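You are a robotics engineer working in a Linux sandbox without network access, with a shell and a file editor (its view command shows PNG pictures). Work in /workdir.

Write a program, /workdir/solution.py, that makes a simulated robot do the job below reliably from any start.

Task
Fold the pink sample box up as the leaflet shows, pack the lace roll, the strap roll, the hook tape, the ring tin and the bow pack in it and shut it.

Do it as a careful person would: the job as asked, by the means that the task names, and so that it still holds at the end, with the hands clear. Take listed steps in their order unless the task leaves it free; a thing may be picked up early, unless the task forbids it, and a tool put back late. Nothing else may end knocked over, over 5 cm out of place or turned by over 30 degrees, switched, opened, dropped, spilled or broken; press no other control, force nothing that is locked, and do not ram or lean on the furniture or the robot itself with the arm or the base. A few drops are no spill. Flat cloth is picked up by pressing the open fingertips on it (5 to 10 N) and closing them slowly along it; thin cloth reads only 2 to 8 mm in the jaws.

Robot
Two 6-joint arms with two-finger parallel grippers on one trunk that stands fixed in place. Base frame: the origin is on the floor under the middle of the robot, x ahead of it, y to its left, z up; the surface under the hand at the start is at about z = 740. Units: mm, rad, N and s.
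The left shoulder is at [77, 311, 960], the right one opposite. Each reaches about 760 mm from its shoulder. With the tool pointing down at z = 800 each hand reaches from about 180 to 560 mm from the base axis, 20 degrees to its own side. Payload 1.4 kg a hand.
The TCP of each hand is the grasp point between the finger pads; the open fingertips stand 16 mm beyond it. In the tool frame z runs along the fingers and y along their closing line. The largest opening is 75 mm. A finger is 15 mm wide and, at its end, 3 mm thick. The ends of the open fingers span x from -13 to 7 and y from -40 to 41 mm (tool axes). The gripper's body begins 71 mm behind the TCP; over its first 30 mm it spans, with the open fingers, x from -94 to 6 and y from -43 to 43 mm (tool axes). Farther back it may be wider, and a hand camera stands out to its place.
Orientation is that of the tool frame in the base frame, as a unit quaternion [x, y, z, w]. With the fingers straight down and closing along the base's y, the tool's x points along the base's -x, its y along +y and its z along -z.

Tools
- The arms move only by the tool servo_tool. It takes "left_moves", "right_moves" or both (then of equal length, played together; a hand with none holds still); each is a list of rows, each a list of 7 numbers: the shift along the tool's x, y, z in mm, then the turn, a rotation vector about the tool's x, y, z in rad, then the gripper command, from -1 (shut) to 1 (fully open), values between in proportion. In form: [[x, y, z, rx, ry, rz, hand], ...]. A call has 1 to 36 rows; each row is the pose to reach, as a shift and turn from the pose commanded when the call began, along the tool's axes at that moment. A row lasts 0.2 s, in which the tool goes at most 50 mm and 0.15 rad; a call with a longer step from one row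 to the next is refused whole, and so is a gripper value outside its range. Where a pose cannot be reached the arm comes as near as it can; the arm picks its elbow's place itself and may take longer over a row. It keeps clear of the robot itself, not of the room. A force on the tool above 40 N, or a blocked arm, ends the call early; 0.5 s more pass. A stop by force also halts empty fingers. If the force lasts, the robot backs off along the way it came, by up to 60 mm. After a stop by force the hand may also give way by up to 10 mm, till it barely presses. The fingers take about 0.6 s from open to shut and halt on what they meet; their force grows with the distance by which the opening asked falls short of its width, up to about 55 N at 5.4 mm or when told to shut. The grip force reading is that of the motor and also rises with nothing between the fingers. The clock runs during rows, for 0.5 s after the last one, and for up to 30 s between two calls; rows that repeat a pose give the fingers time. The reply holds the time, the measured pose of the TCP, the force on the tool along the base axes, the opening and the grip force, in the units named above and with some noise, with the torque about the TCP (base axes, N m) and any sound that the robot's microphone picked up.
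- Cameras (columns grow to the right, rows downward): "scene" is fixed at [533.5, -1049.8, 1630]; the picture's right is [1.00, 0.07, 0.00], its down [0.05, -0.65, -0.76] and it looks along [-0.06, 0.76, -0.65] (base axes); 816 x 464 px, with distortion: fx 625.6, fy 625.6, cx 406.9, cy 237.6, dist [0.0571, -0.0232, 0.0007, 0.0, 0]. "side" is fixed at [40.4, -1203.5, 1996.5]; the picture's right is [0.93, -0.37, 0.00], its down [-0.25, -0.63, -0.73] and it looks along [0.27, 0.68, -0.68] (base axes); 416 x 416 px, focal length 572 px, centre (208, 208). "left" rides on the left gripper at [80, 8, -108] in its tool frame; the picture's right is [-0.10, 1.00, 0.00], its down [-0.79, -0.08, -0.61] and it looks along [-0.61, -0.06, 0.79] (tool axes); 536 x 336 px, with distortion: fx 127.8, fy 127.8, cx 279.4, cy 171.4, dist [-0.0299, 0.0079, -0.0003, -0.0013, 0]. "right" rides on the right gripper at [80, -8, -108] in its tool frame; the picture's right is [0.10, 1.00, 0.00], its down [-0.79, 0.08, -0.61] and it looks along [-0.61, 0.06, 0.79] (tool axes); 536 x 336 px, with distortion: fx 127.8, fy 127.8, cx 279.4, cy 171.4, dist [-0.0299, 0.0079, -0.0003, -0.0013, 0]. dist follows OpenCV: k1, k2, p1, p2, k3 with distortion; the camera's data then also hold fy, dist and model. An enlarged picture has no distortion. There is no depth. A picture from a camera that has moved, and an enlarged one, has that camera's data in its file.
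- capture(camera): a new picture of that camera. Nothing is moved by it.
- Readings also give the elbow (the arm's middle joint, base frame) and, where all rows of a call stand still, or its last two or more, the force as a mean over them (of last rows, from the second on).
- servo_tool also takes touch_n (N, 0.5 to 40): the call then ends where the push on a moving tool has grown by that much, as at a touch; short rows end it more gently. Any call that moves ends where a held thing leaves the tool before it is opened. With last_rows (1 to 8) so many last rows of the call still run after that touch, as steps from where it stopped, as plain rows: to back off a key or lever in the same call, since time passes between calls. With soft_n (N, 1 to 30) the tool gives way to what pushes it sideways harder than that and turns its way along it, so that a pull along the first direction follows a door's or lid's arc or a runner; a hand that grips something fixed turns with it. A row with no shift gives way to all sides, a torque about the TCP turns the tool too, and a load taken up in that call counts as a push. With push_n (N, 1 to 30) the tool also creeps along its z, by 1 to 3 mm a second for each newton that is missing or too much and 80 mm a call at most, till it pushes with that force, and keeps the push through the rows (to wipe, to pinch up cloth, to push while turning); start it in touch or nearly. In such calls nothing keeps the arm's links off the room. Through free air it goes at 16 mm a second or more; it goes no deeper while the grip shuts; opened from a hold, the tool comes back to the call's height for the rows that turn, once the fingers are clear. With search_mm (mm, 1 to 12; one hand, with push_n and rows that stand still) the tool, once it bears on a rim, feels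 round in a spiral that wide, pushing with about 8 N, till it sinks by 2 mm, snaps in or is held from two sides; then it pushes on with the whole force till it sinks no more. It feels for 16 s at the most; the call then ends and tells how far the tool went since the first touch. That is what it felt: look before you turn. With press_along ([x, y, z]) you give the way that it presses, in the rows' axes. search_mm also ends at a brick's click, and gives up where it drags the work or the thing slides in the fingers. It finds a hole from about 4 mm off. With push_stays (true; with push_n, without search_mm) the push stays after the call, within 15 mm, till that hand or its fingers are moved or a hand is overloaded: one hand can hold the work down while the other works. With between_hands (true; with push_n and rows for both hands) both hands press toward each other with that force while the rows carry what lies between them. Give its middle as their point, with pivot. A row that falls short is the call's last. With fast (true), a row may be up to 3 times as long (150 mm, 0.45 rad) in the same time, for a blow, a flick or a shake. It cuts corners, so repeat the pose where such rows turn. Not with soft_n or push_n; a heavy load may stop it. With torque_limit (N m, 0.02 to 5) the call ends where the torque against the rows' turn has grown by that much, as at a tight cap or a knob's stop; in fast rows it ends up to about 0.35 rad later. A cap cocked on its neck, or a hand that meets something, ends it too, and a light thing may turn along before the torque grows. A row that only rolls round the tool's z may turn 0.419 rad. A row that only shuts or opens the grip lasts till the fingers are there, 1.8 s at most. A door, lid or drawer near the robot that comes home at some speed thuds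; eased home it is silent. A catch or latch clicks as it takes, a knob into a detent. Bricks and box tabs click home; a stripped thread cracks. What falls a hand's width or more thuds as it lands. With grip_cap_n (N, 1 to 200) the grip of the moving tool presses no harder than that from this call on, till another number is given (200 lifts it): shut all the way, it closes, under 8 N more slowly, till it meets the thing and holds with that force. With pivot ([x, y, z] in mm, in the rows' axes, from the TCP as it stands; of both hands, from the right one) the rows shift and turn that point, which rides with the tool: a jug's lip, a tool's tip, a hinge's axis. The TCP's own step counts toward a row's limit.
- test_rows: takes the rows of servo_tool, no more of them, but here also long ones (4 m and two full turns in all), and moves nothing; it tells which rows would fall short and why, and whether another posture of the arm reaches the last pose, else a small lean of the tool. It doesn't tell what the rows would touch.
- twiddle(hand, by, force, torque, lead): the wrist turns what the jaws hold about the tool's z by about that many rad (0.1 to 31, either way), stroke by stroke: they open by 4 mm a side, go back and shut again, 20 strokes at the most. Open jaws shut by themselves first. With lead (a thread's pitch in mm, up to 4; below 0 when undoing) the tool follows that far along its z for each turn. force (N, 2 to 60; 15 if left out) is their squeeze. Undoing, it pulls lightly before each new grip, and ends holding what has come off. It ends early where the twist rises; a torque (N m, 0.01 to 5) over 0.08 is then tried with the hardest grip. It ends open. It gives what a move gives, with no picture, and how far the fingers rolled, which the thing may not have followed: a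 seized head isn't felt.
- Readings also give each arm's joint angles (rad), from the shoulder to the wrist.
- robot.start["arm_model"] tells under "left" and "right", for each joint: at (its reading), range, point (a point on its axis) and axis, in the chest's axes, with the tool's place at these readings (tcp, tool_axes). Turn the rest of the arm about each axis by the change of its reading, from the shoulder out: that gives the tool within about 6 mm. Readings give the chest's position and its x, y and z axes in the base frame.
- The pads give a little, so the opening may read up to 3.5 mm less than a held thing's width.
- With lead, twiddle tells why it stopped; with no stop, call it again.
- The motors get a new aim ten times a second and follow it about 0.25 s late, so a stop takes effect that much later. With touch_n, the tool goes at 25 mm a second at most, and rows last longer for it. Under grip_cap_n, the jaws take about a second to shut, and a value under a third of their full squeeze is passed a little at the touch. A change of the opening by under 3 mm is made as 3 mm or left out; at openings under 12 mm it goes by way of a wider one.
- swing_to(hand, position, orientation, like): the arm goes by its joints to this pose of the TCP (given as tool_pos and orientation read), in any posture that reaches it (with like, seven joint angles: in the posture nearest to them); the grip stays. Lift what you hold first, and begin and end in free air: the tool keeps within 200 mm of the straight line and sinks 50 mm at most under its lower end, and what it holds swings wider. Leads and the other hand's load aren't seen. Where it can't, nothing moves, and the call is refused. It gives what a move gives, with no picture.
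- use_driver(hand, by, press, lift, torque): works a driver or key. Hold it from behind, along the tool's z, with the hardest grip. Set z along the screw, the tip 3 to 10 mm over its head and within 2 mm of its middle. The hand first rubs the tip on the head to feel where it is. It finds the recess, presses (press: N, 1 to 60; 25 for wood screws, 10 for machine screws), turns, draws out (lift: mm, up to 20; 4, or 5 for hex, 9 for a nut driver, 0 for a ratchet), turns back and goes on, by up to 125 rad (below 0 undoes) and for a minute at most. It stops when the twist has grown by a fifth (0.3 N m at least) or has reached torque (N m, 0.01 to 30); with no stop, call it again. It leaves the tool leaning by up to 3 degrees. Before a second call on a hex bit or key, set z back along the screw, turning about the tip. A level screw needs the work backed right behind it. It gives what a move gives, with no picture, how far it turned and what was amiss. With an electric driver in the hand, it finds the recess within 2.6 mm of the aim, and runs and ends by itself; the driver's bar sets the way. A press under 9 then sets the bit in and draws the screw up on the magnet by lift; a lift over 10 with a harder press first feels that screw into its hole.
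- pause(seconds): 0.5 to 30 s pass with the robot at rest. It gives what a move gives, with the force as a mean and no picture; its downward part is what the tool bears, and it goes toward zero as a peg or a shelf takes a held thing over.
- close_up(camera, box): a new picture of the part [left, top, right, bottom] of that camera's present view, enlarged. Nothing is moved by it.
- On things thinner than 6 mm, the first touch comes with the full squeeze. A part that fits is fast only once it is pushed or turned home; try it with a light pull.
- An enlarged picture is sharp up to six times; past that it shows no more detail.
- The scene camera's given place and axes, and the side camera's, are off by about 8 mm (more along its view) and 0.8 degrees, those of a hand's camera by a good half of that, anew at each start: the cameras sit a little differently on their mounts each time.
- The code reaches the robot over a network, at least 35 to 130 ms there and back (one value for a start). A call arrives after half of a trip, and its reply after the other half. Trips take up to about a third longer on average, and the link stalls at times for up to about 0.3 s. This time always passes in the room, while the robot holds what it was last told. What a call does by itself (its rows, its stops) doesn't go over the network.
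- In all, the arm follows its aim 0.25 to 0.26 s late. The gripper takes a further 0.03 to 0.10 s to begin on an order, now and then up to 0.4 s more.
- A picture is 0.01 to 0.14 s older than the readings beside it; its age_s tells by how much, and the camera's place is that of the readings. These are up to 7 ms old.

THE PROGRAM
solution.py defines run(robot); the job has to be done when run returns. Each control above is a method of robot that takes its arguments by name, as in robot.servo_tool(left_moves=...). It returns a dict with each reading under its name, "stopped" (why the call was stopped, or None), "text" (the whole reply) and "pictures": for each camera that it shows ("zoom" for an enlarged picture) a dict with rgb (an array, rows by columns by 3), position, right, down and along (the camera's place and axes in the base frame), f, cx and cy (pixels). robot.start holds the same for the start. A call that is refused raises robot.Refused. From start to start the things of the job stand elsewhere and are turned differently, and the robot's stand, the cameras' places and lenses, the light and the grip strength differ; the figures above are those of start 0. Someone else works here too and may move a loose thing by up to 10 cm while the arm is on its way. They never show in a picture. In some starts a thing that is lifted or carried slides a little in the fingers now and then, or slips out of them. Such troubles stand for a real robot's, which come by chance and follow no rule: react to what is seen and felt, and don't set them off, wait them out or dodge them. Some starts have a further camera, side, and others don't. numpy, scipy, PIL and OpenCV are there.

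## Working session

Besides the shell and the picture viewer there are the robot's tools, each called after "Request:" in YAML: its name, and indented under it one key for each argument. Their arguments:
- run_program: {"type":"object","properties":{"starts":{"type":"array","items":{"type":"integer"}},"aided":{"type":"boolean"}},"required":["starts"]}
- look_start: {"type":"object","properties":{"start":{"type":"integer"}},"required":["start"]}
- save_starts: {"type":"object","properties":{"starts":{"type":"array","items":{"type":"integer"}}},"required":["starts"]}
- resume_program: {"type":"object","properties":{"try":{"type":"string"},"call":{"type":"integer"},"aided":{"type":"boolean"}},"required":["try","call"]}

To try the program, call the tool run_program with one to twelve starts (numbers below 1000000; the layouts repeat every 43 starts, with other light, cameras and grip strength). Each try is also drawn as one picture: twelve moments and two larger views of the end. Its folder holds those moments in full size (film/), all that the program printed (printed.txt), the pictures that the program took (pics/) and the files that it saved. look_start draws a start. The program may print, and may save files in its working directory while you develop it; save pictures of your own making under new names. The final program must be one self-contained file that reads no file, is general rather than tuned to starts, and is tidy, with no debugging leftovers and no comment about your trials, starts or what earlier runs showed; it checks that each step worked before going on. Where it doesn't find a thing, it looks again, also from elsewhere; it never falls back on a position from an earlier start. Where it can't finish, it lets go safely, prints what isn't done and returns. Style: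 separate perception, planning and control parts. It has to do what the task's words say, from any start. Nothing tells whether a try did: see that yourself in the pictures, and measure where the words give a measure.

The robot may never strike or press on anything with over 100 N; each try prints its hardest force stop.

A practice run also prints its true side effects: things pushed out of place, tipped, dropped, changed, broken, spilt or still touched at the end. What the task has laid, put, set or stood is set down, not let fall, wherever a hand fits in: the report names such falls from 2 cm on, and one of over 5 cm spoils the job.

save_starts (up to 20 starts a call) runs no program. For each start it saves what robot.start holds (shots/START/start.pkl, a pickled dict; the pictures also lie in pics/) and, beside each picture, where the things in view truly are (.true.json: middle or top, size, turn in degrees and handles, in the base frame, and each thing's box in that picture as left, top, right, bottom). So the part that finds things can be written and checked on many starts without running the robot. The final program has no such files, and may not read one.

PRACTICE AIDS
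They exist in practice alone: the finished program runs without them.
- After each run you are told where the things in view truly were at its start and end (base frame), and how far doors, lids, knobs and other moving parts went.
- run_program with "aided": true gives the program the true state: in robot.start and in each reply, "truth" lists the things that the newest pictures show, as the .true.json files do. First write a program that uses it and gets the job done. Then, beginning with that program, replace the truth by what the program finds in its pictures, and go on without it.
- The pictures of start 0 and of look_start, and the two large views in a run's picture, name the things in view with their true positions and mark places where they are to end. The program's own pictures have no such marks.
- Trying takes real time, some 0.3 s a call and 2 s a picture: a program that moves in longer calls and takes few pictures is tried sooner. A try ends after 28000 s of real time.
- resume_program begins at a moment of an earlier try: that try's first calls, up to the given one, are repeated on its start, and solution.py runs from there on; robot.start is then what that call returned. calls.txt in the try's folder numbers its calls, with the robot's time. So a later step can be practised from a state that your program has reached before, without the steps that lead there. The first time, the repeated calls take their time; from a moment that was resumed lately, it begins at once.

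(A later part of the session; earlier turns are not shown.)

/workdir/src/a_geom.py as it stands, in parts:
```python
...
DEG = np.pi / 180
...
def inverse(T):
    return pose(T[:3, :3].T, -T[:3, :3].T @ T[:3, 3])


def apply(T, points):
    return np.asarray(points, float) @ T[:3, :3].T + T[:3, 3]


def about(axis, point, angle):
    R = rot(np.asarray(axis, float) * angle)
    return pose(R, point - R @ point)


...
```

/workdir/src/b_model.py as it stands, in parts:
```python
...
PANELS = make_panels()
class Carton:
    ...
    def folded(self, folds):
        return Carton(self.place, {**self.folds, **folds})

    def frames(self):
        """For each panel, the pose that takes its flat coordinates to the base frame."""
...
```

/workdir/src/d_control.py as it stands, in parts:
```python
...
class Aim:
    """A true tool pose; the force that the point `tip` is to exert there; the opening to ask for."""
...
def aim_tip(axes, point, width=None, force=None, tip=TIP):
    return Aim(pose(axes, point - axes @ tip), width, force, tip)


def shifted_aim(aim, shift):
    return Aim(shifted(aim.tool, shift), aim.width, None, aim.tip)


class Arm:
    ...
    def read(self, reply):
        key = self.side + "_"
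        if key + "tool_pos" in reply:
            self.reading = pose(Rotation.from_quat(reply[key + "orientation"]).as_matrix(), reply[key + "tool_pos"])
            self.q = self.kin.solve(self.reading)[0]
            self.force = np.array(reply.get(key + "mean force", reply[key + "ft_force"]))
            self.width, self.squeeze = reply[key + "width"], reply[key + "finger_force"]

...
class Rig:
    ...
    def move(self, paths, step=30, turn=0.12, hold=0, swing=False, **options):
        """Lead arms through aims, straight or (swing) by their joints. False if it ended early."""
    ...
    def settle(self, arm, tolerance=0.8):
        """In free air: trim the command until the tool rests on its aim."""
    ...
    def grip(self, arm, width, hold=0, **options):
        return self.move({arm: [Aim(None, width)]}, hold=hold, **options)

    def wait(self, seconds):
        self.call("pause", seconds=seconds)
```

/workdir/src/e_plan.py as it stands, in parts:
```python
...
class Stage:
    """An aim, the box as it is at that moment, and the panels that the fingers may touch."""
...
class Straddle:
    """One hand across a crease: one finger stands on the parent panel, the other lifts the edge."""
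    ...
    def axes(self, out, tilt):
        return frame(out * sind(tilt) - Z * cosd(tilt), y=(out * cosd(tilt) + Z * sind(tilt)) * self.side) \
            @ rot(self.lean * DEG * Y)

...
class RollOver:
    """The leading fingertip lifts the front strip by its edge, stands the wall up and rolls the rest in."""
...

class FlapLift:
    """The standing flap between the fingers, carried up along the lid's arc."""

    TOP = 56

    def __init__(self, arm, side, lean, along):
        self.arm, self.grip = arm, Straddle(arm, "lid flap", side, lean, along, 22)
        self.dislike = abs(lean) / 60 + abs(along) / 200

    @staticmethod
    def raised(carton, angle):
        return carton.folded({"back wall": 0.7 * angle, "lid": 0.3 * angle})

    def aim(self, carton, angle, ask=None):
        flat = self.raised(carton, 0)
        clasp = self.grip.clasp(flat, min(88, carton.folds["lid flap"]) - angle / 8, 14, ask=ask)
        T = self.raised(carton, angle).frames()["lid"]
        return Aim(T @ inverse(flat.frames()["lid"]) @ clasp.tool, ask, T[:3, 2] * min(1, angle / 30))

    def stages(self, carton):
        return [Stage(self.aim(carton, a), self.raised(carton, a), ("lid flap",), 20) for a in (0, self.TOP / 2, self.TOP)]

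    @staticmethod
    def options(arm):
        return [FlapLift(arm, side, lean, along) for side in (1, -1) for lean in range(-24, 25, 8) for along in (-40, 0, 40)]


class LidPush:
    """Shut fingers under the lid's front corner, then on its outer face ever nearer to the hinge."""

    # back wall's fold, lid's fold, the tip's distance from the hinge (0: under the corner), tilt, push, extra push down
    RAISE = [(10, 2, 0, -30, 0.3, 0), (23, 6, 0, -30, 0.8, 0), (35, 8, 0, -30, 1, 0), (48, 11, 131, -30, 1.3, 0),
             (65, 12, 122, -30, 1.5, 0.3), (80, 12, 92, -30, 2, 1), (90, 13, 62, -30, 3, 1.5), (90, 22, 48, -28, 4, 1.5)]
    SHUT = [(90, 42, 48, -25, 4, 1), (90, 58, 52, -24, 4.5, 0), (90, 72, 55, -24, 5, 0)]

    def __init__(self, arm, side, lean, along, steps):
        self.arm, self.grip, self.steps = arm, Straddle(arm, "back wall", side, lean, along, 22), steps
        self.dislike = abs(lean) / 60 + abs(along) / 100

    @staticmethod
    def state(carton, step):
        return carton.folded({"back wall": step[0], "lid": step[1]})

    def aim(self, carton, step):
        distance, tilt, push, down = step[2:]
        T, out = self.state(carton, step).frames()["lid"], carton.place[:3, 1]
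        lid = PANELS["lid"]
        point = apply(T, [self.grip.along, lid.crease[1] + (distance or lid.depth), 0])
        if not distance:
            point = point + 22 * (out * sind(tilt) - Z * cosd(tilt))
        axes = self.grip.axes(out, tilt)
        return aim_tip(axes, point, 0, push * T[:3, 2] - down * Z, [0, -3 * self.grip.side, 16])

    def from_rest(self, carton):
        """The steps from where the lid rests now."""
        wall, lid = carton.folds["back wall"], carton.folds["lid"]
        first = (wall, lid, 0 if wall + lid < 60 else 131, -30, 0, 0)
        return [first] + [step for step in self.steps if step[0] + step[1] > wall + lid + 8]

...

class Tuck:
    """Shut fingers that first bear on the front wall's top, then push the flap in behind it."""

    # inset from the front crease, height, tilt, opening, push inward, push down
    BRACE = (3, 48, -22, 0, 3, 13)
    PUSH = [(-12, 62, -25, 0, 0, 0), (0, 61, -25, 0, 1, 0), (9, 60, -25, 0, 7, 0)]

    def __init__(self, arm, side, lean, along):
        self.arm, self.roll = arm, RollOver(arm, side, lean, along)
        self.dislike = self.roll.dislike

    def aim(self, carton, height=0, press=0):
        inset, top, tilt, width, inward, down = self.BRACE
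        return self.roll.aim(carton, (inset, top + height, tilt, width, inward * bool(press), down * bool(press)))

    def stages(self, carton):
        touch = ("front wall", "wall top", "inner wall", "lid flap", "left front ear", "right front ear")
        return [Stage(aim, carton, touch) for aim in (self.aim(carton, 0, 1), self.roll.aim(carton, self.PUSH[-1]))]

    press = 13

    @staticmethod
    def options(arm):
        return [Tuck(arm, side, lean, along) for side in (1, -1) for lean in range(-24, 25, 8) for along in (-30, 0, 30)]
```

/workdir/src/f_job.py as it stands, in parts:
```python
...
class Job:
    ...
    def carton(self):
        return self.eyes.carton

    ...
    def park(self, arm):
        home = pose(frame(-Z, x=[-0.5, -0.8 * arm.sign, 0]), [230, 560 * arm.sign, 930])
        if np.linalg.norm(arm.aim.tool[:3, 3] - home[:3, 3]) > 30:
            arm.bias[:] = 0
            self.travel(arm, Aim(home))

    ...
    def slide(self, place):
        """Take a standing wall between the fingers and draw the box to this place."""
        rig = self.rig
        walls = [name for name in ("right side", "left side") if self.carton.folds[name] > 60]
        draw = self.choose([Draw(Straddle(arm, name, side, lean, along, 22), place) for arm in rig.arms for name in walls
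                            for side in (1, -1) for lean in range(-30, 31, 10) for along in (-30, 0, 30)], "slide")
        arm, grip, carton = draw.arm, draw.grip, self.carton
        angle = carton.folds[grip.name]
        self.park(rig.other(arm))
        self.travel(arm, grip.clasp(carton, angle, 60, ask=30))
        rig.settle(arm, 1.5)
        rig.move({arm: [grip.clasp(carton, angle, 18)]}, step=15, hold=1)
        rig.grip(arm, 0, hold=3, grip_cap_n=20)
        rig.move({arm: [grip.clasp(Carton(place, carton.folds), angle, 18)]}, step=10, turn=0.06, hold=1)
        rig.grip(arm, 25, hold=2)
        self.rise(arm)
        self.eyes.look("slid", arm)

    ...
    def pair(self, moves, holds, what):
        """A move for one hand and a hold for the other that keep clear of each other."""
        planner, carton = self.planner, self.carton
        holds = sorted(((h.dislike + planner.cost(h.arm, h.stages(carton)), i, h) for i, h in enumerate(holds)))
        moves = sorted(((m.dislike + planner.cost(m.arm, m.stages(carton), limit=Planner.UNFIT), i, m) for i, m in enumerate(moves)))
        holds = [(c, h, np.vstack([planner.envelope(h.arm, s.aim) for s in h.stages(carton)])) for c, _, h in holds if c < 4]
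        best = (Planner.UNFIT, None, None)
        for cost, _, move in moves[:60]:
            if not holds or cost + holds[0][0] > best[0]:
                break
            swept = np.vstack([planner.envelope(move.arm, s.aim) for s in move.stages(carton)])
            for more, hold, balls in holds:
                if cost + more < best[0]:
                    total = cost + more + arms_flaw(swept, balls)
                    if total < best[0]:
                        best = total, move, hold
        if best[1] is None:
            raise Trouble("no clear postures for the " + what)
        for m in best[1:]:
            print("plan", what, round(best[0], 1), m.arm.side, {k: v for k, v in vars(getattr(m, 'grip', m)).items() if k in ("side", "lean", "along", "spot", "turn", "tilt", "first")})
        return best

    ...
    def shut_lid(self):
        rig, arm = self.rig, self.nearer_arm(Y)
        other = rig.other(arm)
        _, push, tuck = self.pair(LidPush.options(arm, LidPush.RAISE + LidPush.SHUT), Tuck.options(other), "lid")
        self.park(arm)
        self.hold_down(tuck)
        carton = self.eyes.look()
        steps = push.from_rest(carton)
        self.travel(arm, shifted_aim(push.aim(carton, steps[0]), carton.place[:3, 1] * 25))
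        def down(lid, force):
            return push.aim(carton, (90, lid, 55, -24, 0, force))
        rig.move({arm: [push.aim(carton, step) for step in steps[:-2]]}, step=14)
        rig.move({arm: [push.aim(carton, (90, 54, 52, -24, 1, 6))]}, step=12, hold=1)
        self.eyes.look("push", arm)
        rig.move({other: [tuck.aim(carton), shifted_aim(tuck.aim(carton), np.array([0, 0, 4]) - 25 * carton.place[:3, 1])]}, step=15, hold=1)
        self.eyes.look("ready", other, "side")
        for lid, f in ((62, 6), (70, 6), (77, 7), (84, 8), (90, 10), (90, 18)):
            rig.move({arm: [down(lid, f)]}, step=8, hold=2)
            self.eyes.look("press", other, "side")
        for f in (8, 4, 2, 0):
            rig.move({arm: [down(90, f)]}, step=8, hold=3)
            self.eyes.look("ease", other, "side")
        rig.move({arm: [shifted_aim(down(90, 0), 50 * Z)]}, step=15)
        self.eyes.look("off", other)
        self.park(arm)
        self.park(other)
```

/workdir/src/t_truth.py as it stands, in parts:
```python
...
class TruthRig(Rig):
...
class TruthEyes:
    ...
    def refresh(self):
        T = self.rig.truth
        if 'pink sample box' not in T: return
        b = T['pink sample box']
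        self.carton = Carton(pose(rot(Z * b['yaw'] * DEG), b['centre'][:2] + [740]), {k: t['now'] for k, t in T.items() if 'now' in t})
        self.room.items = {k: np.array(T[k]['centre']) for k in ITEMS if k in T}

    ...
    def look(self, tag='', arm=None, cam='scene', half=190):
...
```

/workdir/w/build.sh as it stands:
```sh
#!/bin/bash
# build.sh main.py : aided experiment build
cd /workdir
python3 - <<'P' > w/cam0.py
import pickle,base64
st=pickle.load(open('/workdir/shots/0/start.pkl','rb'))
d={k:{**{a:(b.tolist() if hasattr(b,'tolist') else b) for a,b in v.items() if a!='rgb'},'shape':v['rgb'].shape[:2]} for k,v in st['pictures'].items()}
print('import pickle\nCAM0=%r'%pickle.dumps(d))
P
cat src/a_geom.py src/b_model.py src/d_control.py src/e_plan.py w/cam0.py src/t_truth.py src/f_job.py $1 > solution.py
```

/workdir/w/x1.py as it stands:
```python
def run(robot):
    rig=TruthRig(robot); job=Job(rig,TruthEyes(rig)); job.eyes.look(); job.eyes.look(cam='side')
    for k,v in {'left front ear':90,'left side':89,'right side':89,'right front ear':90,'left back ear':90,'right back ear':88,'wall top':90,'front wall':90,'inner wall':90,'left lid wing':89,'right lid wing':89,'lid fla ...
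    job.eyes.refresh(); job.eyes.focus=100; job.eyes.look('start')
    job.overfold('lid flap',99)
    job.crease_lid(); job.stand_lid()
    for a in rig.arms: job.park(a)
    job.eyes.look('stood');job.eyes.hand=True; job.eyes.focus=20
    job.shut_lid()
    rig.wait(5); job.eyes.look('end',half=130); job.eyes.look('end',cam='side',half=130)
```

```bash
cd /workdir && head -12 runs/048_start0/printed.txt | cut -c1-140; sed -n '768,778p' runs/048_start0/calls.txt; python3 - <<'P'
s=open('src/e_plan.py').read()
s=s.replace('min(88, carton.folds["lid flap"]) - angle / 8','carton.folds["lid flap"] + 2').replace('TOP = 56','TOP = 50')
open('src/e_plan.py','w').write(s)
P
sed -i "s/job.overfold('lid flap',99)/pass/; s/'lid flap':80/'lid flap':99/" w/x1.py
w/build.sh w/x1.py;  python3 w/mock.py 0 'box=(404,33,180),rs=89,ls=89,rfe=90,lfe=90,rbe=88,lbe=90,fw=90,wt=90,iw=90,rlw=88,llw=88,lf=99' | grep -v "^[0-9]"
```

```text
3 start   | box 402 32 742 180 
plan lid flap right {'side': -1, 'lean': 0, 'along': 28.0} {'lead': 0.3}
12 flush [ 29. 234.  10.] F[ 2.  4. 33.] w40.6/0 lf=122 | box 402 32 742 180 
14 over [ 29. 233.  10.] F[ 0.  3. 33.] w13.0/0 lf=167 | box 402 32 742 180 
18 free [ 30. 232.  14.] F[-1. -2. -4.] w75.0/0 lf=98 | box 402 32 742 180 
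plan lid 1.6 right {'side': -1, 'lean': -24, 'along': 40}
plan lid 1.6 left {'spot': (-30, 10), 'turn': 0, 'lean': 12, 'tilt': 20}
31 grip [ 39. 280.  15.] F[ 0. -0.  1.] w2.4/23 fw=89 wt=83 iw=96 lf=88 | box 404 33 745 179 2
33 lifted [ 38. 193. 170.] F[ 1.  3. -1.] w2.4/23 bw=43 lid=13 lf=81 | box 404 33 744 179 2
39 done [ 52. 260. 105.] F[-1.  0. -1.] w25.3/0 bw=15 lid=0 lf=86 | box 405 33 741 179 
plan back wall 1.3 right {'side': -1, 'lean': 0, 'along': 0}
plan back wall 1.3 left {'spot': (-20, -20), 'turn': 30, 'lean': 12, 'tilt': 25}
768 1158.7 s close_up
769 1162.3 s pause
770 1165.7 s servo_tool
771 1167.1 s servo_tool
772 1167.2 s close_up
773 1168.3 s servo_tool
774 1173.5 s servo_tool
775 1174.5 s servo_tool
776 1179.1 s servo_tool
777 1180.5 s servo_tool
778 1182.7 s servo_toolTraceback (most recent call last):
  File "/workdir/w/mock.py", line 34, in <module>
    ns['run'](Mock(int(sys.argv[1]),ns,eval('dict(%s)'%(sys.argv[2] if len(sys.argv)>2 else ''))));print('cpu',time.time()-t)
    ~~~~~~~~~^^^^^^^^^^^^^^^^^^^^^^^^^^^^^^^^^^^^^^^^^^^^^^^^^^^^^^^^^^^^^^^^^^^^^^^^^^^^^^^^^^^^^
  File "/workdir/solution.py", line 1260, in run
    job.crease_lid(); job.stand_lid()
    ~~~~~~~~~~~~~~^^
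  File "/workdir/solution.py", line 1191, in crease_lid
    _, lift, hold = self.pair(FlapLift.options(arm), Hold.options(rig.other(arm), spots, 12, (-20, 0, 20)), "lid")
                    ~~~~~~~~~^^^^^^^^^^^^^^^^^^^^^^^^^^^^^^^^^^^^^^^^^^^^^^^^^^^^^^^^^^^^^^^^^^^^^^^^^^^^^^^^^^^^^
  File "/workdir/solution.py", line 1100, in pair
    raise Trouble("no clear postures for the " + what)
<run_path>.Trouble: no clear postures for the lid
```

```bash
cd /workdir && python3 - <<'P'
s=open('src/e_plan.py').read()
a=s.index('class FlapLift:'); b=s.index('class LidPush:')
s=s[:a]+'''class WingLift:
    """A standing wing lightly between the fingers, in which it may swivel, carried up along the lid's arc."""

    TOP = 56

    def __init__(self, arm, name, side, lean, follow):
        self.arm, self.follow = arm, follow
        self.grip = Straddle(arm, name, side, lean, 20 * PANELS[name].axis[1], 22)
        self.dislike = abs(lean) / 60 + (1 - follow) / 2

    @staticmethod
    def raised(carton, angle):
        return carton.folded({"back wall": 0.75 * angle, "lid": 0.25 * angle})

    def aim(self, carton, angle, ask=None):
        flat = self.raised(carton, 0)
        clasp = self.grip.clasp(flat, carton.folds[self.grip.name], 15)
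        T = self.raised(carton, angle).frames()["lid"]
        tool = T @ inverse(flat.frames()["lid"]) @ clasp.tool
        swivel = about(carton.place[:3, 0], apply(tool, [0, 0, 6]), -(1 - self.follow) * angle * DEG)
        return Aim(swivel @ tool, ask, T[:3, 2] * min(1.5, angle / 25))

    def stages(self, carton):
        return [Stage(self.aim(carton, a), self.raised(carton, a), (self.grip.name,), 20) for a in (0, self.TOP / 2, self.TOP)]

    @staticmethod
    def options(arm):
        return [WingLift(arm, name, side, lean, follow) for name in ("right lid wing", "left lid wing") for side in (1, -1)
                for lean in (-20, -10, 0, 10, 20) for follow in (0.2, 0.5, 0.8)]


'''+s[b:]
open('src/e_plan.py','w').write(s)
s=open('src/f_job.py').read()
s=s.replace('FlapLift','WingLift').replace('''        rig.grip(arm, 0, hold=3, grip_cap_n=20)
        self.eyes.look("grip", arm)
        rig.move({arm: [lift''','''        rig.grip(arm, 0, hold=3, grip_cap_n=10)
        self.eyes.look("grip", arm)
        rig.move({arm: [lift''').replace('"tilt", "first")})\n        return best','"tilt", "first", "name")}, getattr(m, "follow", ""))\n        return best')
open('src/f_job.py','w').write(s)
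P
w/build.sh w/x1.py;  python3 w/mock.py 0 'box=(404,33,180),rs=89,ls=89,rfe=90,lfe=90,rbe=88,lbe=90,fw=90,wt=90,iw=90,rlw=88,llw=88,lf=99' | grep -v "^[0-9]"
```

```text
plan lid 0.7 right {'name': 'right lid wing', 'side': 1, 'lean': -10, 'along': np.float64(-20.0)} 0.2
plan lid 0.7 left {'spot': (-30, 10), 'turn': 30, 'lean': 0, 'tilt': 0} 
plan back wall 1.3 right {'name': 'back wall', 'side': -1, 'lean': 0, 'along': 0} 
plan back wall 1.3 left {'spot': (-20, -20), 'turn': 30, 'lean': 12, 'tilt': 25} 
plan lid 2.1 right {'name': 'back wall', 'side': -1, 'lean': 0, 'along': -25} 
plan lid 2.1 left {} 
cpu 11.972330570220947
```

Request:
resume_program:
  try: "048_start0"
  call: 773
  aided: true

```text
start 0: the program ran to its end; ended at 1328 s after 121 calls; force stops 0; side effects: none; picture: runs/049_start0/film.png
truly, at the start (base frame, mm): pink sample box middle [466.0, 69.0, 741.0], turned -167.0 degrees; lace roll middle [466.0, 343.0, 752.0], turned 137.0 degrees; pink sample box inside top [467.0, 67.0, 743.0], turned -167.0 degrees; strap roll middle [613.0, 293.0, 749.0], turned 169.0 degrees; hook tape middle [696.0, -281.0, 754.0], turned 41.0 degrees; ring tin middle [546.0, -323.0, 750.0], turned -33.0 degrees; bow pack middle [530.0, -407.0, 751.0], turned -65.0 degrees; pink sample box right lid wing middle [400.0, -158.0, 741.0], turned to 0.0 degrees (shut 90.0, open 0.0); pink sample box right back ear middle [368.0, -60.0, 741.0], turned to 0.0 degrees (shut 90.0, open 0.0); pink sample box lid middle [511.0, -130.0, 741.0], turned to 0.0 degrees (shut 90.0, open 0.0); pink sample box lid flap middle [532.0, -222.0, 741.0], turned to 0.0 degrees (shut 90.0, open 0.0); pink sample box back wall middle [489.0, -33.0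, 741.0], turned to -0.0 degrees (shut 90.0, open 0.0); pink sample box right side middle [345.0, 41.0, 741.0], turned to 0.0 degrees (shut 90.0, open 0.0); pink sample box inner wall middle [432.0, 220.0, 741.0], turned to 0.0 degrees (shut 90.0, open 0.0); pink sample box left lid wing middle [623.0, -107.0, 741.0], turned to 0.0 degrees (shut 90.0, open 0.0); pink sample box wall top middle [438.0, 196.0, 741.0], turned to -0.0 degrees (shut 90.0, open 0.0)
truly, at the end (base frame, mm): pink sample box middle [392.0, 78.0, 741.0], turned -174.0 degrees; lace roll middle [466.0, 343.0, 752.0], turned 137.0 degrees; pink sample box inside top [392.0, 76.0, 743.0], turned -174.0 degrees; strap roll middle [613.0, 293.0, 749.0], turned 169.0 degrees; hook tape middle [696.0, -281.0, 754.0], turned 41.0 degrees; ring tin middle [546.0, -323.0, 750.0], turned -33.0 degrees; bow pack middle [530.0, -407.0, 751.0], turned -65.0 degrees
truly, parts that move: pink sample box right lid wing turns from 90 (shut) to 0 (open) degrees: 0 at the start, 0 to 89.4 on the way, 89.4 at the end; pink sample box right back ear turns from 90 (shut) to 0 (open) degrees: 0 at the start, 0 to 90.1 on the way, 88 at the end; pink sample box lid turns from 90 (shut) to 0 (open) degrees: 0 at the start, -0.9 to 92.1 on the way, 56.9 at the end; pink sample box lid flap turns from 90 (shut) to 0 (open) degrees: 0 at the start, 0 to 167.4 on the way, 97.9 at the end; pink sample box back wall turns from 90 (shut) to 0 (open) degrees: -0 at the start, -0.3 to 90.6 on the way, 57.2 at the end; pink sample box right side turns from 90 (shut) to 0 (open) degrees: 0 at the start, 0 to 89.8 on the way, 89.8 at the end; pink sample box inner wall turns from 90 (shut) to 0 (open) degrees: 0 at the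 start, 0 to 95.7 on the way, 84.2 at the end; pink sample box left lid wing turns from 90 (shut) to 0 (open) degrees: 0 at the start, 0 to 88.7 on the way, 88.7 at the end
n': -10, 'along': np.float64(-20.0)} 0.2
plan lid 0.8 left {'spot': (-30, 10), 'turn': 30, 'lean': 0, 'tilt': 0} 
16 grip [ 96. 237.  16.] F[-0. -0.  0.] w2.7/14 fw=89 wt=83 iw=96 | box 402 32 741 180 
18 lifted [ 98. 161. 127.] F[ 2.  4. -2.] w2.7/9 bw=48 lid=6 | box 402 32 741 180 
24 done [ 97. 227.  97.] F[ 0. -0. -2.] w24.8/0 bw=15 lid=-1 | box 402 32 741 180 
plan back wall 1.3 right {'name': 'back wall', 'side': -1, 'lean': 0, 'along': 0} 
plan back wall 1.3 left {'spot': (-20, -20), 'turn': 30, 'lean': 12, 'tilt': 25} 
37 push [  0. 264.  32.] F[-5.  2. -2.] w0.0/0 rs=90 ls=90 fw=90 wt=95 iw=84 | box 403 32 741 180 
39 push [  1. 248.  75.] F[ 1.  2. -1.] w0.0/0 lid=2 | box 403 32 742 180 
41 push [  1. 220. 114.] F[-3.  0. -2.] w0.0/0 lid=6 | box 403 32 742 180 
43 push [  1. 179. 150.] F[-5.  1. -2.] w0.0/0 lid=10 | box 403 32 742 180 
45 push [  0. 128. 165.] F[ 2.  2. -1.] w0.0/0 bw=66 lid=11 | box 403 32 742 180 
47 push [  1.  84. 142.] F[1. 1. 3.] w0.0/0 fw=89 lid=10 | box 403 32 742 180 
49 push [ -0.  65. 110.] F[0. 2. 2.] w0.0/0 bw=91 lid=14 | box 403 32 742 180 
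51 push [ 0. 66. 90.] F[5. 7. 2.] w0.0/0 lid=19 | box 403 32 742 180 
57 done [  1. 221. 149.] F[ 0. -1.  0.] w0.0/0 bw=45 lid=7 | box 402 33 742 -180 
64 stood   | box 402 33 742 -180 
plan lid 2.1 right {'name': 'back wall', 'side': -1, 'lean': 8, 'along': -25} 
plan lid 2.1 left {} 
76 push [-30.  39.  72.] F[ 1. -0.  4.] w0.0/0 bw=90 lid=63 | box 402 33 741 -180 
79 ready [  31. -103.   51.] F[-2. -1. -0.] w0.0/0 rbe=90 | box 402 33 741 -180 
82 press [  31. -103.   51.] F[-2.  1. -1.] w0.0/0 lid=69 | box 402 33 741 -180 
85 press [  31. -103.   51.] F[-2.  0. -0.] w0.0/0 lid=83 | box 402 33 741 -180 
88 press [  31. -103.   51.] F[-2.  1. -1.] w0.0/0 bw=91 lid=92 | box 402 33 741 -180 
91 press [  31. -103.   51.] F[-2.  0. -1.] w0.0/0  | box 402 33 741 -180 
94 press [  31. -103.   51.] F[-2.  1. -0.] w0.0/0  | box 402 33 741 -180 
97 press [  31. -103.   51.] F[-1.  0. -0.] w0.0/0  | box 402 33 741 -180 
100 ease [  31. -103.   51.] F[-1.  1. -0.] w0.0/0  | box 402 33 741 -180 
103 ease [  31. -103.   51.] F[-1.  1. -0.] w0.0/0  | box 402 33 741 -180 
106 ease [  30. -101.   51.] F[-1.  1. -1.] w0.0/0 bw=90 | box 401 35 741 -180 
109 ease [ 28. -98.  51.] F[-1.  1. -1.] w0.0/0 lid=85 | box 400 39 741 -179 
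112 off [ 15. -60.  51.] F[-1.  1. -0.] w0.0/0 lbe=88 bw=57 lid=59 | box 392 78 741 -174 
120 end  rbe=88 lid=57 | box 392 78 741 -174 
121 end   | box 392 78 741 -174
```

```bash
cd /workdir && sed -n '812,818p' runs/047_start0/calls.txt; python3 - <<'P'
s=open('src/e_plan.py').read()
s=s.replace("PUSH = [(-12, 62, -25, 0, 0, 0), (0, 61, -25, 0, 1, 0), (9, 60, -25, 0, 7, 0)]","PUSH = [(-18, 58, -35, 0, 0, 0), (1, 57, -35, 0, 2, 0), (7, 56, -35, 0, 7, 0), (12, 54, -35, 0, 11, 0), (12, 50, -35, 0, 11, 3)]")
open('src/e_plan.py','w').write(s)
s=open('src/f_job.py').read()
a=s.index('        rig.move({other: [tuck.aim(carton), shifted_aim(tuck.aim(carton), np.array([0, 0, 4]) - 25')
s=s[:a]+'''        rig.move({other: [tuck.aim(carton), shifted_aim(tuck.aim(carton), np.array([0, 0, 4]) - 25 * carton.place[:3, 1]), tuck.roll.aim(carton, tuck.PUSH[0])]}, step=15, hold=1)
        rig.settle(other)
        for lid, f in ((62, 6), (70, 6), (76, 8), (77, 18)):
            rig.move({arm: [down(lid, f)]}, step=8, hold=2)
            self.eyes.look("press", other, "side")
        for step in tuck.PUSH[1:]:
            aim = down(78, 18)
            aim.force = aim.force - 0.3 * step[4] * carton.place[:3, 1]
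            rig.move({other: [tuck.roll.aim(carton, step)], arm: [aim]}, step=6, hold=1)
            self.eyes.look("tuck", other, "side")
        rig.move({other: [tuck.roll.aim(carton, (5, 54, -35, 0, 0, 0)), tuck.roll.aim(carton, (-20, 62, -35, 0, 0, 0))], arm: [down(82, 18)] * 2}, step=12)
        self.eyes.look("left", other, "side")
        rig.move({arm: [down(90, 18)]}, step=8, hold=3)
        self.eyes.look("press", other, "side")
        for f in (8, 4, 2, 0):
            rig.move({arm: [down(90, f)]}, step=8, hold=3)
            self.eyes.look("ease", other, "side")
        rig.move({arm: [shifted_aim(down(90, 0), 50 * Z)]}, step=15)
        self.eyes.look("off", other)
        self.park(arm)
        self.park(other)
'''
open('src/f_job.py','w').write(s)
P
cat > w/x1.py <<'P'
def run(robot):
    rig=TruthRig(robot); job=Job(rig,TruthEyes(rig)); job.eyes.look(); job.eyes.look(cam='side')
    for k,v in {'left front ear':90,'left side':89,'right side':89,'right front ear':90,'left back ear':90,'right back ear':88,'wall top':90,'front wall':90,'inner wall':90,'left lid wing':89,'right lid wing':89,'lid flap':80,'back wall':45,'lid':8}.items(): rig.truth.setdefault(k,{'now':v})
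    job.eyes.refresh(); job.eyes.hand=True; job.eyes.focus=20
    job.shut_lid()
    rig.wait(10); job.eyes.look('end',half=130); rig.wait(20); job.eyes.look('end',cam='side',half=130)
P
w/build.sh w/x1.py;  python3 w/mock.py 0 'box=(404,33,180),rs=89,ls=89,rfe=90,lfe=90,rbe=88,lbe=90,fw=90,wt=90,iw=90,rlw=88,llw=88,lf=80,bw=45,lid=8' | grep -v "^[0-9]"
```

```text
812 1229.1 s servo_tool
813 1230.2 s servo_tool
814 1233.2 s servo_tool
815 1234.3 s servo_tool
816 1234.3 s close_up
817 1238.7 s servo_tool
818 1239.8 s servo_tool
plan lid 1.7 right {'name': 'back wall', 'side': -1, 'lean': 0, 'along': -25} 
plan lid 1.7 left {} 
cpu 1.3482391834259033
```

Request:
resume_program:
  try: "047_start0"
  call: 816
  aided: true

```text
start 0: the program ran to its end; ended at 1324 s after 69 calls; force stops 0; side effects: none; picture: runs/050_start0/film.png
truly, at the start (base frame, mm): pink sample box middle [466.0, 69.0, 741.0], turned -167.0 degrees; lace roll middle [466.0, 343.0, 752.0], turned 137.0 degrees; pink sample box inside top [467.0, 67.0, 743.0], turned -167.0 degrees; strap roll middle [613.0, 293.0, 749.0], turned 169.0 degrees; hook tape middle [696.0, -281.0, 754.0], turned 41.0 degrees; ring tin middle [546.0, -323.0, 750.0], turned -33.0 degrees; bow pack middle [530.0, -407.0, 751.0], turned -65.0 degrees; pink sample box right lid wing middle [400.0, -158.0, 741.0], turned to 0.0 degrees (shut 90.0, open 0.0); pink sample box right back ear middle [368.0, -60.0, 741.0], turned to 0.0 degrees (shut 90.0, open 0.0); pink sample box lid middle [511.0, -130.0, 741.0], turned to 0.0 degrees (shut 90.0, open 0.0); pink sample box lid flap middle [532.0, -222.0, 741.0], turned to 0.0 degrees (shut 90.0, open 0.0); pink sample box back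 wall middle [489.0, -33.0, 741.0], turned to -0.0 degrees (shut 90.0, open 0.0); pink sample box right side middle [345.0, 41.0, 741.0], turned to 0.0 degrees (shut 90.0, open 0.0); pink sample box inner wall middle [432.0, 220.0, 741.0], turned to 0.0 degrees (shut 90.0, open 0.0); pink sample box left lid wing middle [623.0, -107.0, 741.0], turned to 0.0 degrees (shut 90.0, open 0.0); pink sample box wall top middle [438.0, 196.0, 741.0], turned to -0.0 degrees (shut 90.0, open 0.0)
truly, at the end (base frame, mm): pink sample box middle [405.0, 49.0, 741.0], turned -179.0 degrees; lace roll middle [466.0, 343.0, 752.0], turned 137.0 degrees; pink sample box inside top [405.0, 47.0, 743.0], turned -179.0 degrees; strap roll middle [613.0, 293.0, 749.0], turned 169.0 degrees; hook tape middle [696.0, -281.0, 754.0], turned 41.0 degrees; ring tin middle [546.0, -323.0, 750.0], turned -33.0 degrees; bow pack middle [530.0, -407.0, 751.0], turned -65.0 degrees
truly, parts that move: pink sample box right lid wing turns from 90 (shut) to 0 (open) degrees: 0 at the start, 0 to 89.4 on the way, 89.4 at the end; pink sample box right back ear turns from 90 (shut) to 0 (open) degrees: 0 at the start, 0 to 93 on the way, 92.1 at the end; pink sample box lid turns from 90 (shut) to 0 (open) degrees: 0 at the start, -0.3 to 86.3 on the way, 55.5 at the end; pink sample box lid flap turns from 90 (shut) to 0 (open) degrees: 0 at the start, 0 to 81.4 on the way, 64.7 at the end; pink sample box back wall turns from 90 (shut) to 0 (open) degrees: -0 at the start, -0.3 to 90.7 on the way, 88.7 at the end; pink sample box right side turns from 90 (shut) to 0 (open) degrees: 0 at the start, 0 to 89.8 on the way, 89.8 at the end; pink sample box inner wall turns from 90 (shut) to 0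 (open) degrees: 0 at the start, 0 to 95.7 on the way, 84.2 at the end; pink sample box left lid wing turns from 90 (shut) to 0 (open) degrees: 0 at the start, 0 to 88.7 on the way, 88.7 at the end
plan lid 1.7 right {'name': 'back wall', 'side': -1, 'lean': 0, 'along': -25} 
plan lid 1.7 left {} 
13 push [-24.  46.  67.] F[1. 1. 5.] w0.0/20  | box 404 33 741 -180 
18 press [ 30. -99.  58.] F[ 0. -0.  1.] w0.0/17 rbe=90 lid=75 | box 404 33 741 -180 
21 press [ 30. -99.  58.] F[ 0. -0.  1.] w0.0/17 lid=77 lf=76 | box 404 33 741 -180 
24 press [ 30. -99.  58.] F[ 0. -0.  1.] w0.0/18  | box 404 33 741 -180 
27 press [ 30. -99.  58.] F[ 1. -0.  0.] w0.0/17 lid=85 lf=43 | box 404 33 741 -180 
30 tuck [ 29. -73.  61.] F[ 1. -0.  1.] w0.0/17 lid=86 lf=40 | box 404 33 741 -180 
33 tuck [ 29. -50.  70.] F[ 2. -1.  1.] w0.0/16 lf=38 | box 404 34 741 -180 
36 tuck [ 31. -32.  76.] F[ 0. -1.  0.] w0.0/17 lbe=93 lf=37 | box 404 34 741 -180 
39 tuck [ 33. -36.  63.] F[-2.  0.  1.] w0.0/17 lf=36 | box 404 34 741 -180 
42 left [ 33. -98.  62.] F[-1.  0. -2.] w0.0/17 rbe=93 lf=32 | box 404 34 741 -180 
45 press [ 33. -98.  62.] F[-0.  0. -1.] w0.0/16 lf=31 | box 404 34 741 -180 
48 ease [ 32. -98.  62.] F[-1.  0. -1.] w0.0/16  | box 404 34 741 -180 
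51 ease [ 31. -90.  62.] F[-0.  0. -1.] w0.0/16 lid=85 lf=41 | box 404 43 741 -179 
54 ease [ 31. -88.  62.] F[-1.  0. -1.] w0.0/17 lf=46 | box 404 45 741 -179 
57 ease [ 32. -84.  62.] F[-0. -0. -1.] w0.0/17 rbe=92 lbe=92 lid=84 lf=52 | box 405 49 741 -179 
60 off [ 32. -84.  62.] F[-1. -0. -1.] w0.0/17 lbe=91 bw=89 lid=80 lf=62 | box 405 49 742 -179 
67 end  lid=56 lf=65 | box 405 49 741 -179 
69 end   | box 405 49 741 -179
```

```bash
cd /workdir && python3 - <<'P'
s=open('src/e_plan.py').read()
a=s.index('class Tuck:')
s=s[:a]+'''class Tuck:
    """Shut fingers that first bear on the front wall's top, then push the flap in behind it."""

    BRACE = (3, 48, -22, 0, 3, 13)      # as a step of RollOver
    TILT, RADIUS = -38, 25

    def __init__(self, arm, side, lean, along):
        self.arm, self.roll = arm, RollOver(arm, side, lean, along)
        self.dislike = self.roll.dislike

    def aim(self, carton, height=0, press=0):
        inset, top, tilt, width, inward, down = self.BRACE
        return self.roll.aim(carton, (inset, top + height, tilt, width, inward * bool(press), down * bool(press)))

    def push(self, carton, lid, flap, force=0, away=0):
        T, panel, grip = carton.folded({"back wall": 90, "lid": lid, "lid flap": flap}).frames()["lid flap"], PANELS["lid flap"], self.roll.grip
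        point = apply(T, [-grip.along, panel.crease[1] + self.RADIUS, -away])
        return aim_tip(grip.axes(-carton.place[:3, 1], self.TILT), point, 0, force * T[:3, 2], [0, -3 * grip.side, 16])

    def stages(self, carton):
        touch = ("front wall", "wall top", "inner wall", "lid flap", "left front ear", "right front ear")
        return [Stage(aim, carton, touch) for aim in (self.aim(carton, 0, 1), self.push(carton, 77, 102, 9))]

    press = 13

    @staticmethod
    def options(arm):
        return [Tuck(arm, side, lean, along) for side in (1, -1) for lean in range(-24, 25, 8) for along in (-30, 0, 30)]
'''
s=s.replace('''    def from_rest(self, carton):''','''    def stance(self, carton, lid, press, brace=0):
        """Both fingertips on the lid: the rear one, near the hinge, holds the box; the front one sets the lid's angle."""
        T = self.state(carton, (90, lid)).frames()["lid"]
        point = apply(T, [self.grip.along, PANELS["lid"].crease[1] + 12, 0])
        force = -press * Z - brace * carton.place[:3, 1]
        return aim_tip(self.grip.axes(carton.place[:3, 1], lid - 90), point, 36, force, [0, 19.5 * self.grip.side, 16])

    def from_rest(self, carton):''')
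open('src/e_plan.py','w').write(s)
s=open('src/f_job.py').read()
a=s.index('        def down(lid, force):')
s=s[:a]+'''        rig.move({arm: [push.aim(carton, step) for step in steps[:-2]]}, step=14)
        rig.move({arm: [push.aim(carton, (90, 56, 52, -24, 1.5, 2.5))]}, step=12, hold=1)
        self.eyes.look("push", arm)
        flap = carton.folds["lid flap"]
        rig.move({other: [tuck.aim(carton), shifted_aim(tuck.aim(carton), np.array([0, 0, 4]) - 30 * carton.place[:3, 1]), tuck.push(carton, 69, flap, 0, 15)]}, step=15, hold=1)
        rig.settle(other)
        rig.move({arm: [push.aim(carton, (90, 64, 52, -24, 1, 2.5))]}, step=12, hold=1)
        self.eyes.look("push", arm)
        rig.move({arm: [push.stance(carton, 67, 3, 1)] * 3}, step=6, hold=1)
        self.eyes.look("stance", arm)
        rig.move({arm: [push.stance(carton, 69, 7)]}, step=6, hold=1)
        self.eyes.look("stance", arm)
        for lid, f, press in ((69, flap, 7), (69, flap + 6, 9), (69, 92, 15), (69, 98, 19), (69, 104, 22), (73, 104, 22), (78, 104, 22)):
            force = 0.4 * (f - flap)
            rig.move({other: [tuck.push(carton, lid, f, force)], arm: [push.stance(carton, lid, press, 0.3 * force)]}, step=6, hold=1)
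            self.eyes.look("tuck", other, "side")
        rig.move({other: [tuck.push(carton, 78, 90, 0), shifted_aim(tuck.push(carton, 76, 90), -25 * carton.place[:3, 1])], arm: [push.stance(carton, 81, 22)] * 2}, step=12)
        self.eyes.look("left", other, "side")
        rig.move({arm: [push.stance(carton, 96, 22)]}, step=8, hold=3)
        self.eyes.look("press", other, "side")
        for f in (8, 3, 0):
            rig.move({arm: [push.stance(carton, 91, f)]}, step=8, hold=3)
            self.eyes.look("ease", other, "side")
        rig.move({arm: [shifted_aim(arm.aim, 50 * Z)]}, step=15)
        self.eyes.look("off", other)
        self.park(arm)
        self.park(other)
'''
open('src/f_job.py','w').write(s)
P
w/build.sh w/x1.py;  python3 w/mock.py 0 'box=(404,33,180),rs=89,ls=89,rfe=90,lfe=90,rbe=88,lbe=90,fw=90,wt=90,iw=90,rlw=88,llw=88,lf=80,bw=45,lid=8' | cut -c1-100
```

```text
plan lid 1.7 right {'name': 'back wall', 'side': -1, 'lean': 0, 'along': -25} 
plan lid 1.7 left {} 
18 push [-22.  42.  61.] F[ 0.  1. -0.] w0.0/0  | box 404 33 741 180 
25 push [-23.  39.  56.] F[ 0.  1. -0.] w0.0/0  | box 404 33 741 180 
28 stance [-24.  70.  46.] F[ 0.  1. -0.] w36.0/0  | box 404 33 741 180 
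31 stance [-19.  82.  27.] F[ 0.  1. -0.] w36.0/0  | box 404 33 741 180 
34 tuck [ 32. -75.  77.] F[ 0. -0. -1.] w0.0/0  | box 404 33 741 180 
37 tuck [ 33. -67.  77.] F[ 0. -0. -1.] w0.0/0  | box 404 33 741 180 
40 tuck [ 33. -58.  79.] F[ 0. -0. -1.] w0.0/0  | box 404 33 741 180 
43 tuck [ 32. -48.  84.] F[ 0. -0. -1.] w0.0/0  | box 404 33 741 180 
46 tuck [ 32. -37.  91.] F[ 0. -0. -1.] w0.0/0  | box 404 33 741 180 
49 tuck [ 33. -39.  81.] F[ 0. -0. -1.] w0.0/0  | box 404 33 741 180 
52 tuck [ 32. -39.  71.] F[ 0. -0. -1.] w0.0/0  | box 404 33 741 180 
55 left [ 29. -99.  61.] F[ 0. -0. -1.] w0.0/0  | box 404 33 741 180 
58 press [ 29. -99.  61.] F[ 0. -0. -1.] w0.0/0  | box 404 33 741 180 
61 ease [ 29. -99.  61.] F[ 0. -0. -1.] w0.0/0  | box 404 33 741 180 
64 ease [ 29. -99.  61.] F[ 0. -0. -1.] w0.0/0  | box 404 33 741 180 
67 ease [ 29. -99.  61.] F[ 0. -0. -1.] w0.0/0  | box 404 33 741 180 
70 off [ 29. -99.  61.] F[ 0. -0. -1.] w0.0/0  | box 404 33 741 180 
78 end   | box 404 33 741 180 
80 end   | box 404 33 741 180 
cpu 1.3038055896759033
```

Request:
resume_program:
  try: "047_start0"
  call: 816
  aided: true

```text
start 0: the program ran to its end; ended at 1328 s after 75 calls; force stops 0; side effects: none; picture: runs/051_start0/film.png
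truly, at the start (base frame, mm): pink sample box middle [466.0, 69.0, 741.0], turned -167.0 degrees; lace roll middle [466.0, 343.0, 752.0], turned 137.0 degrees; pink sample box inside top [467.0, 67.0, 743.0], turned -167.0 degrees; strap roll middle [613.0, 293.0, 749.0], turned 169.0 degrees; hook tape middle [696.0, -281.0, 754.0], turned 41.0 degrees; ring tin middle [546.0, -323.0, 750.0], turned -33.0 degrees; bow pack middle [530.0, -407.0, 751.0], turned -65.0 degrees; pink sample box right lid wing middle [400.0, -158.0, 741.0], turned to 0.0 degrees (shut 90.0, open 0.0); pink sample box right back ear middle [368.0, -60.0, 741.0], turned to 0.0 degrees (shut 90.0, open 0.0); pink sample box lid middle [511.0, -130.0, 741.0], turned to 0.0 degrees (shut 90.0, open 0.0); pink sample box lid flap middle [532.0, -222.0, 741.0], turned to 0.0 degrees (shut 90.0, open 0.0); pink sample box back wall middle [489.0, -33.0, 741.0], turned to -0.0 degrees (shut 90.0, open 0.0); pink sample box right side middle [345.0, 41.0, 741.0], turned to 0.0 degrees (shut 90.0, open 0.0); pink sample box inner wall middle [432.0, 220.0, 741.0], turned to 0.0 degrees (shut 90.0, open 0.0); pink sample box left lid wing middle [623.0, -107.0, 741.0], turned to 0.0 degrees (shut 90.0, open 0.0); pink sample box wall top middle [438.0, 196.0, 741.0], turned to -0.0 degrees (shut 90.0, open 0.0)
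truly, at the end (base frame, mm): pink sample box middle [401.0, 139.0, 741.0], turned -171.0 degrees; lace roll middle [466.0, 343.0, 752.0], turned 137.0 degrees; pink sample box inside top [401.0, 137.0, 743.0], turned -171.0 degrees; strap roll middle [613.0, 293.0, 749.0], turned 169.0 degrees; hook tape middle [696.0, -281.0, 754.0], turned 41.0 degrees; ring tin middle [546.0, -323.0, 750.0], turned -33.0 degrees; bow pack middle [530.0, -407.0, 751.0], turned -65.0 degrees; pink sample box wall top middle [388.0, 216.0, 786.0], turned to 94.9 degrees (shut 90.0, open 0.0); pink sample box front wall middle [388.0, 220.0, 764.0], turned to 89.4 degrees (shut 90.0, open 0.0); pink sample box inner wall middle [389.0, 213.0, 764.0], turned to 84.2 degrees (shut 90.0, open 0.0)
truly, parts that move: pink sample box right lid wing turns from 90 (shut) to 0 (open) degrees: 0 at the start, 0 to 89.4 on the way, 89.4 at the end; pink sample box right back ear turns from 90 (shut) to 0 (open) degrees: 0 at the start, 0 to 90.1 on the way, 87.9 at the end; pink sample box lid turns from 90 (shut) to 0 (open) degrees: 0 at the start, 0 to 60.8 on the way, 29 at the end; pink sample box lid flap turns from 90 (shut) to 0 (open) degrees: 0 at the start, 0 to 98 on the way, 84.1 at the end; pink sample box back wall turns from 90 (shut) to 0 (open) degrees: -0 at the start, -0 to 90.6 on the way, 48.1 at the end; pink sample box right side turns from 90 (shut) to 0 (open) degrees: 0 at the start, 0 to 89.8 on the way, 89.8 at the end; pink sample box inner wall turns from 90 (shut) to 0 (open) degrees: 0 at the start, 0 to 84.2 on the way, 84.2 at the end; pink sample box left lid wing turns from 90 (shut) to 0 (open) degrees: 0 at the start, 0 to 88.7 on the way, 88.7 at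 the end
plan lid 1.7 right {'name': 'back wall', 'side': -1, 'lean': 0, 'along': -25} 
plan lid 1.7 left {} 
13 push [-24.  50.  70.] F[3. 5. 4.] w0.0/19  | box 404 33 741 -180 
20 push [-24.  48.  66.] F[2. 1. 5.] w0.0/20 lid=61 | box 404 39 741 -179 
23 stance [-22. 104.  52.] F[-3. -1.  2.] w36.0/1 bw=86 lid=47 | box 402 71 741 -176 
26 stance [-21. 113.  45.] F[0. 2. 6.] w36.0/1 lid=44 | box 402 71 741 -176 
29 tuck [ 26. -39.  81.] F[-0. -0.  1.] w0.0/17 rbe=89 lid=40 | box 402 71 741 -176 
32 tuck [ 27. -30.  80.] F[-0. -1.  0.] w0.0/16 bw=89 lid=36 | box 402 72 741 -176 
35 tuck [ 28. -19.  81.] F[ 0. -1.  0.] w0.0/17 lbe=90 bw=83 lid=31 | box 401 76 741 -176 
38 tuck [28. -8. 86.] F[ 2. -1.  1.] w0.0/17 bw=90 | box 401 76 741 -176 
41 tuck [30.  2. 91.] F[ 0. -0.  0.] w0.0/16 rbe=90 lid=29 lf=81 | box 401 76 741 -176 
44 tuck [28.  2. 85.] F[-1. -1.  1.] w0.0/17 bw=91 lf=88 | box 401 76 741 -176 
47 tuck [28.  3. 76.] F[ 1. -0.  1.] w0.0/17 lid=31 lf=98 | box 401 76 741 -176 
50 left [ 23. -58.  60.] F[4. 0. 1.] w0.0/17 bw=90 lid=33 lf=84 | box 401 76 741 -176 
53 press [ 28. -49.  61.] F[-0.  0. -0.] w0.0/16 bw=91 lid=34 | box 405 84 741 -177 
56 ease [ 28. -49.  61.] F[-1.  0. -0.] w0.0/16 rbe=89 bw=87 lid=33 | box 405 84 741 -177 
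59 ease [20. -7. 61.] F[-1.  0. -0.] w0.0/17 rbe=88 bw=58 | box 396 127 741 -175 
62 ease [20. -7. 61.] F[-1.  0. -0.] w0.0/17  | box 396 127 741 -175 
65 off [21. -4. 61.] F[-0.  1. -0.] w0.0/17 bw=57 lid=32 | box 396 130 741 -174 
73 end  bw=48 lid=29 | box 401 139 741 -171 
75 end   | box 401 139 741 -171
```

```bash
cd /workdir && python3 - <<'P'
s=open('src/e_plan.py').read()
s=s.replace("SHUT = [(90, 42, 48, -25, 4, 1), (90, 58, 52, -24, 4.5, 0), (90, 72, 55, -24, 5, 0)]","SHUT = [(90, 40, 48, -30, 3.5, 1), (90, 54, 49, -32, 3, 0)]")
s=s.replace('''        self.arm, self.grip, self.steps = arm, Straddle(arm, "back wall", side, lean, along, 22), steps
''','''        self.arm, self.grip, self.steps = arm, Straddle(arm, "back wall", side, lean, along, 22), steps
        self.width = 36 if steps[-1] in self.SHUT else 0
''')
s=s.replace("return aim_tip(axes, point, 0, push * T[:3, 2] - down * Z, [0, -3 * self.grip.side, 16])","return aim_tip(axes, point, self.width, push * T[:3, 2] - down * Z, [0, -(self.width / 2 + 3) * self.grip.side, 16])")
s=s.replace('PANELS["lid"].crease[1] + 12, 0]','PANELS["lid"].crease[1] + 9, 0]')
open('src/e_plan.py','w').write(s)
s=open('src/f_job.py').read()
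a=s.index('        rig.move({arm: [push.aim(carton, step) for step in steps[:-2]]}, step=14)')
b=s.index('        for lid, f, press in ((69')
s=s[:a]+'''        rig.move({arm: [push.aim(carton, step) for step in steps]}, step=14)
        self.eyes.look("push", arm)
        rig.move({arm: [push.stance(carton, 58, 4, 2), push.stance(carton, 60, 11, 2)]}, step=6, hold=1)
        self.eyes.look("stance", arm)
        flap = carton.folds["lid flap"]
        rig.move({other: [tuck.aim(carton), shifted_aim(tuck.aim(carton), np.array([0, 0, 4]) - 30 * carton.place[:3, 1]), tuck.push(carton, 69, flap, 0, 15)]}, step=15, hold=1)
        rig.settle(other)
        self.eyes.look("stance", arm)
        rig.move({arm: [push.stance(carton, 69, 11, 1.5)]}, step=6, turn=0.05, hold=1)
        self.eyes.look("stance", arm)
'''+s[b:].replace("((69, flap, 7), (69, flap + 6, 9),","((69, flap, 11), (69, flap + 6, 12),").replace("press, 0.3 * force)","press, 1.5 + 0.2 * force)")
open('src/f_job.py','w').write(s)
P
w/build.sh w/x1.py;  python3 w/mock.py 0 'box=(404,33,180),rs=89,ls=89,rfe=90,lfe=90,rbe=88,lbe=90,fw=90,wt=90,iw=90,rlw=88,llw=88,lf=80,bw=45,lid=8' | cut -c1-100 | head -3
```

```text
plan lid 0.8 right {'name': 'back wall', 'side': -1, 'lean': 0, 'along': -25} 
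plan lid 0.8 left {} 
17 push [-21.  40.  67.] F[ 0.  1. -0.] w36.0/0  | box 404 33 741 180 
```

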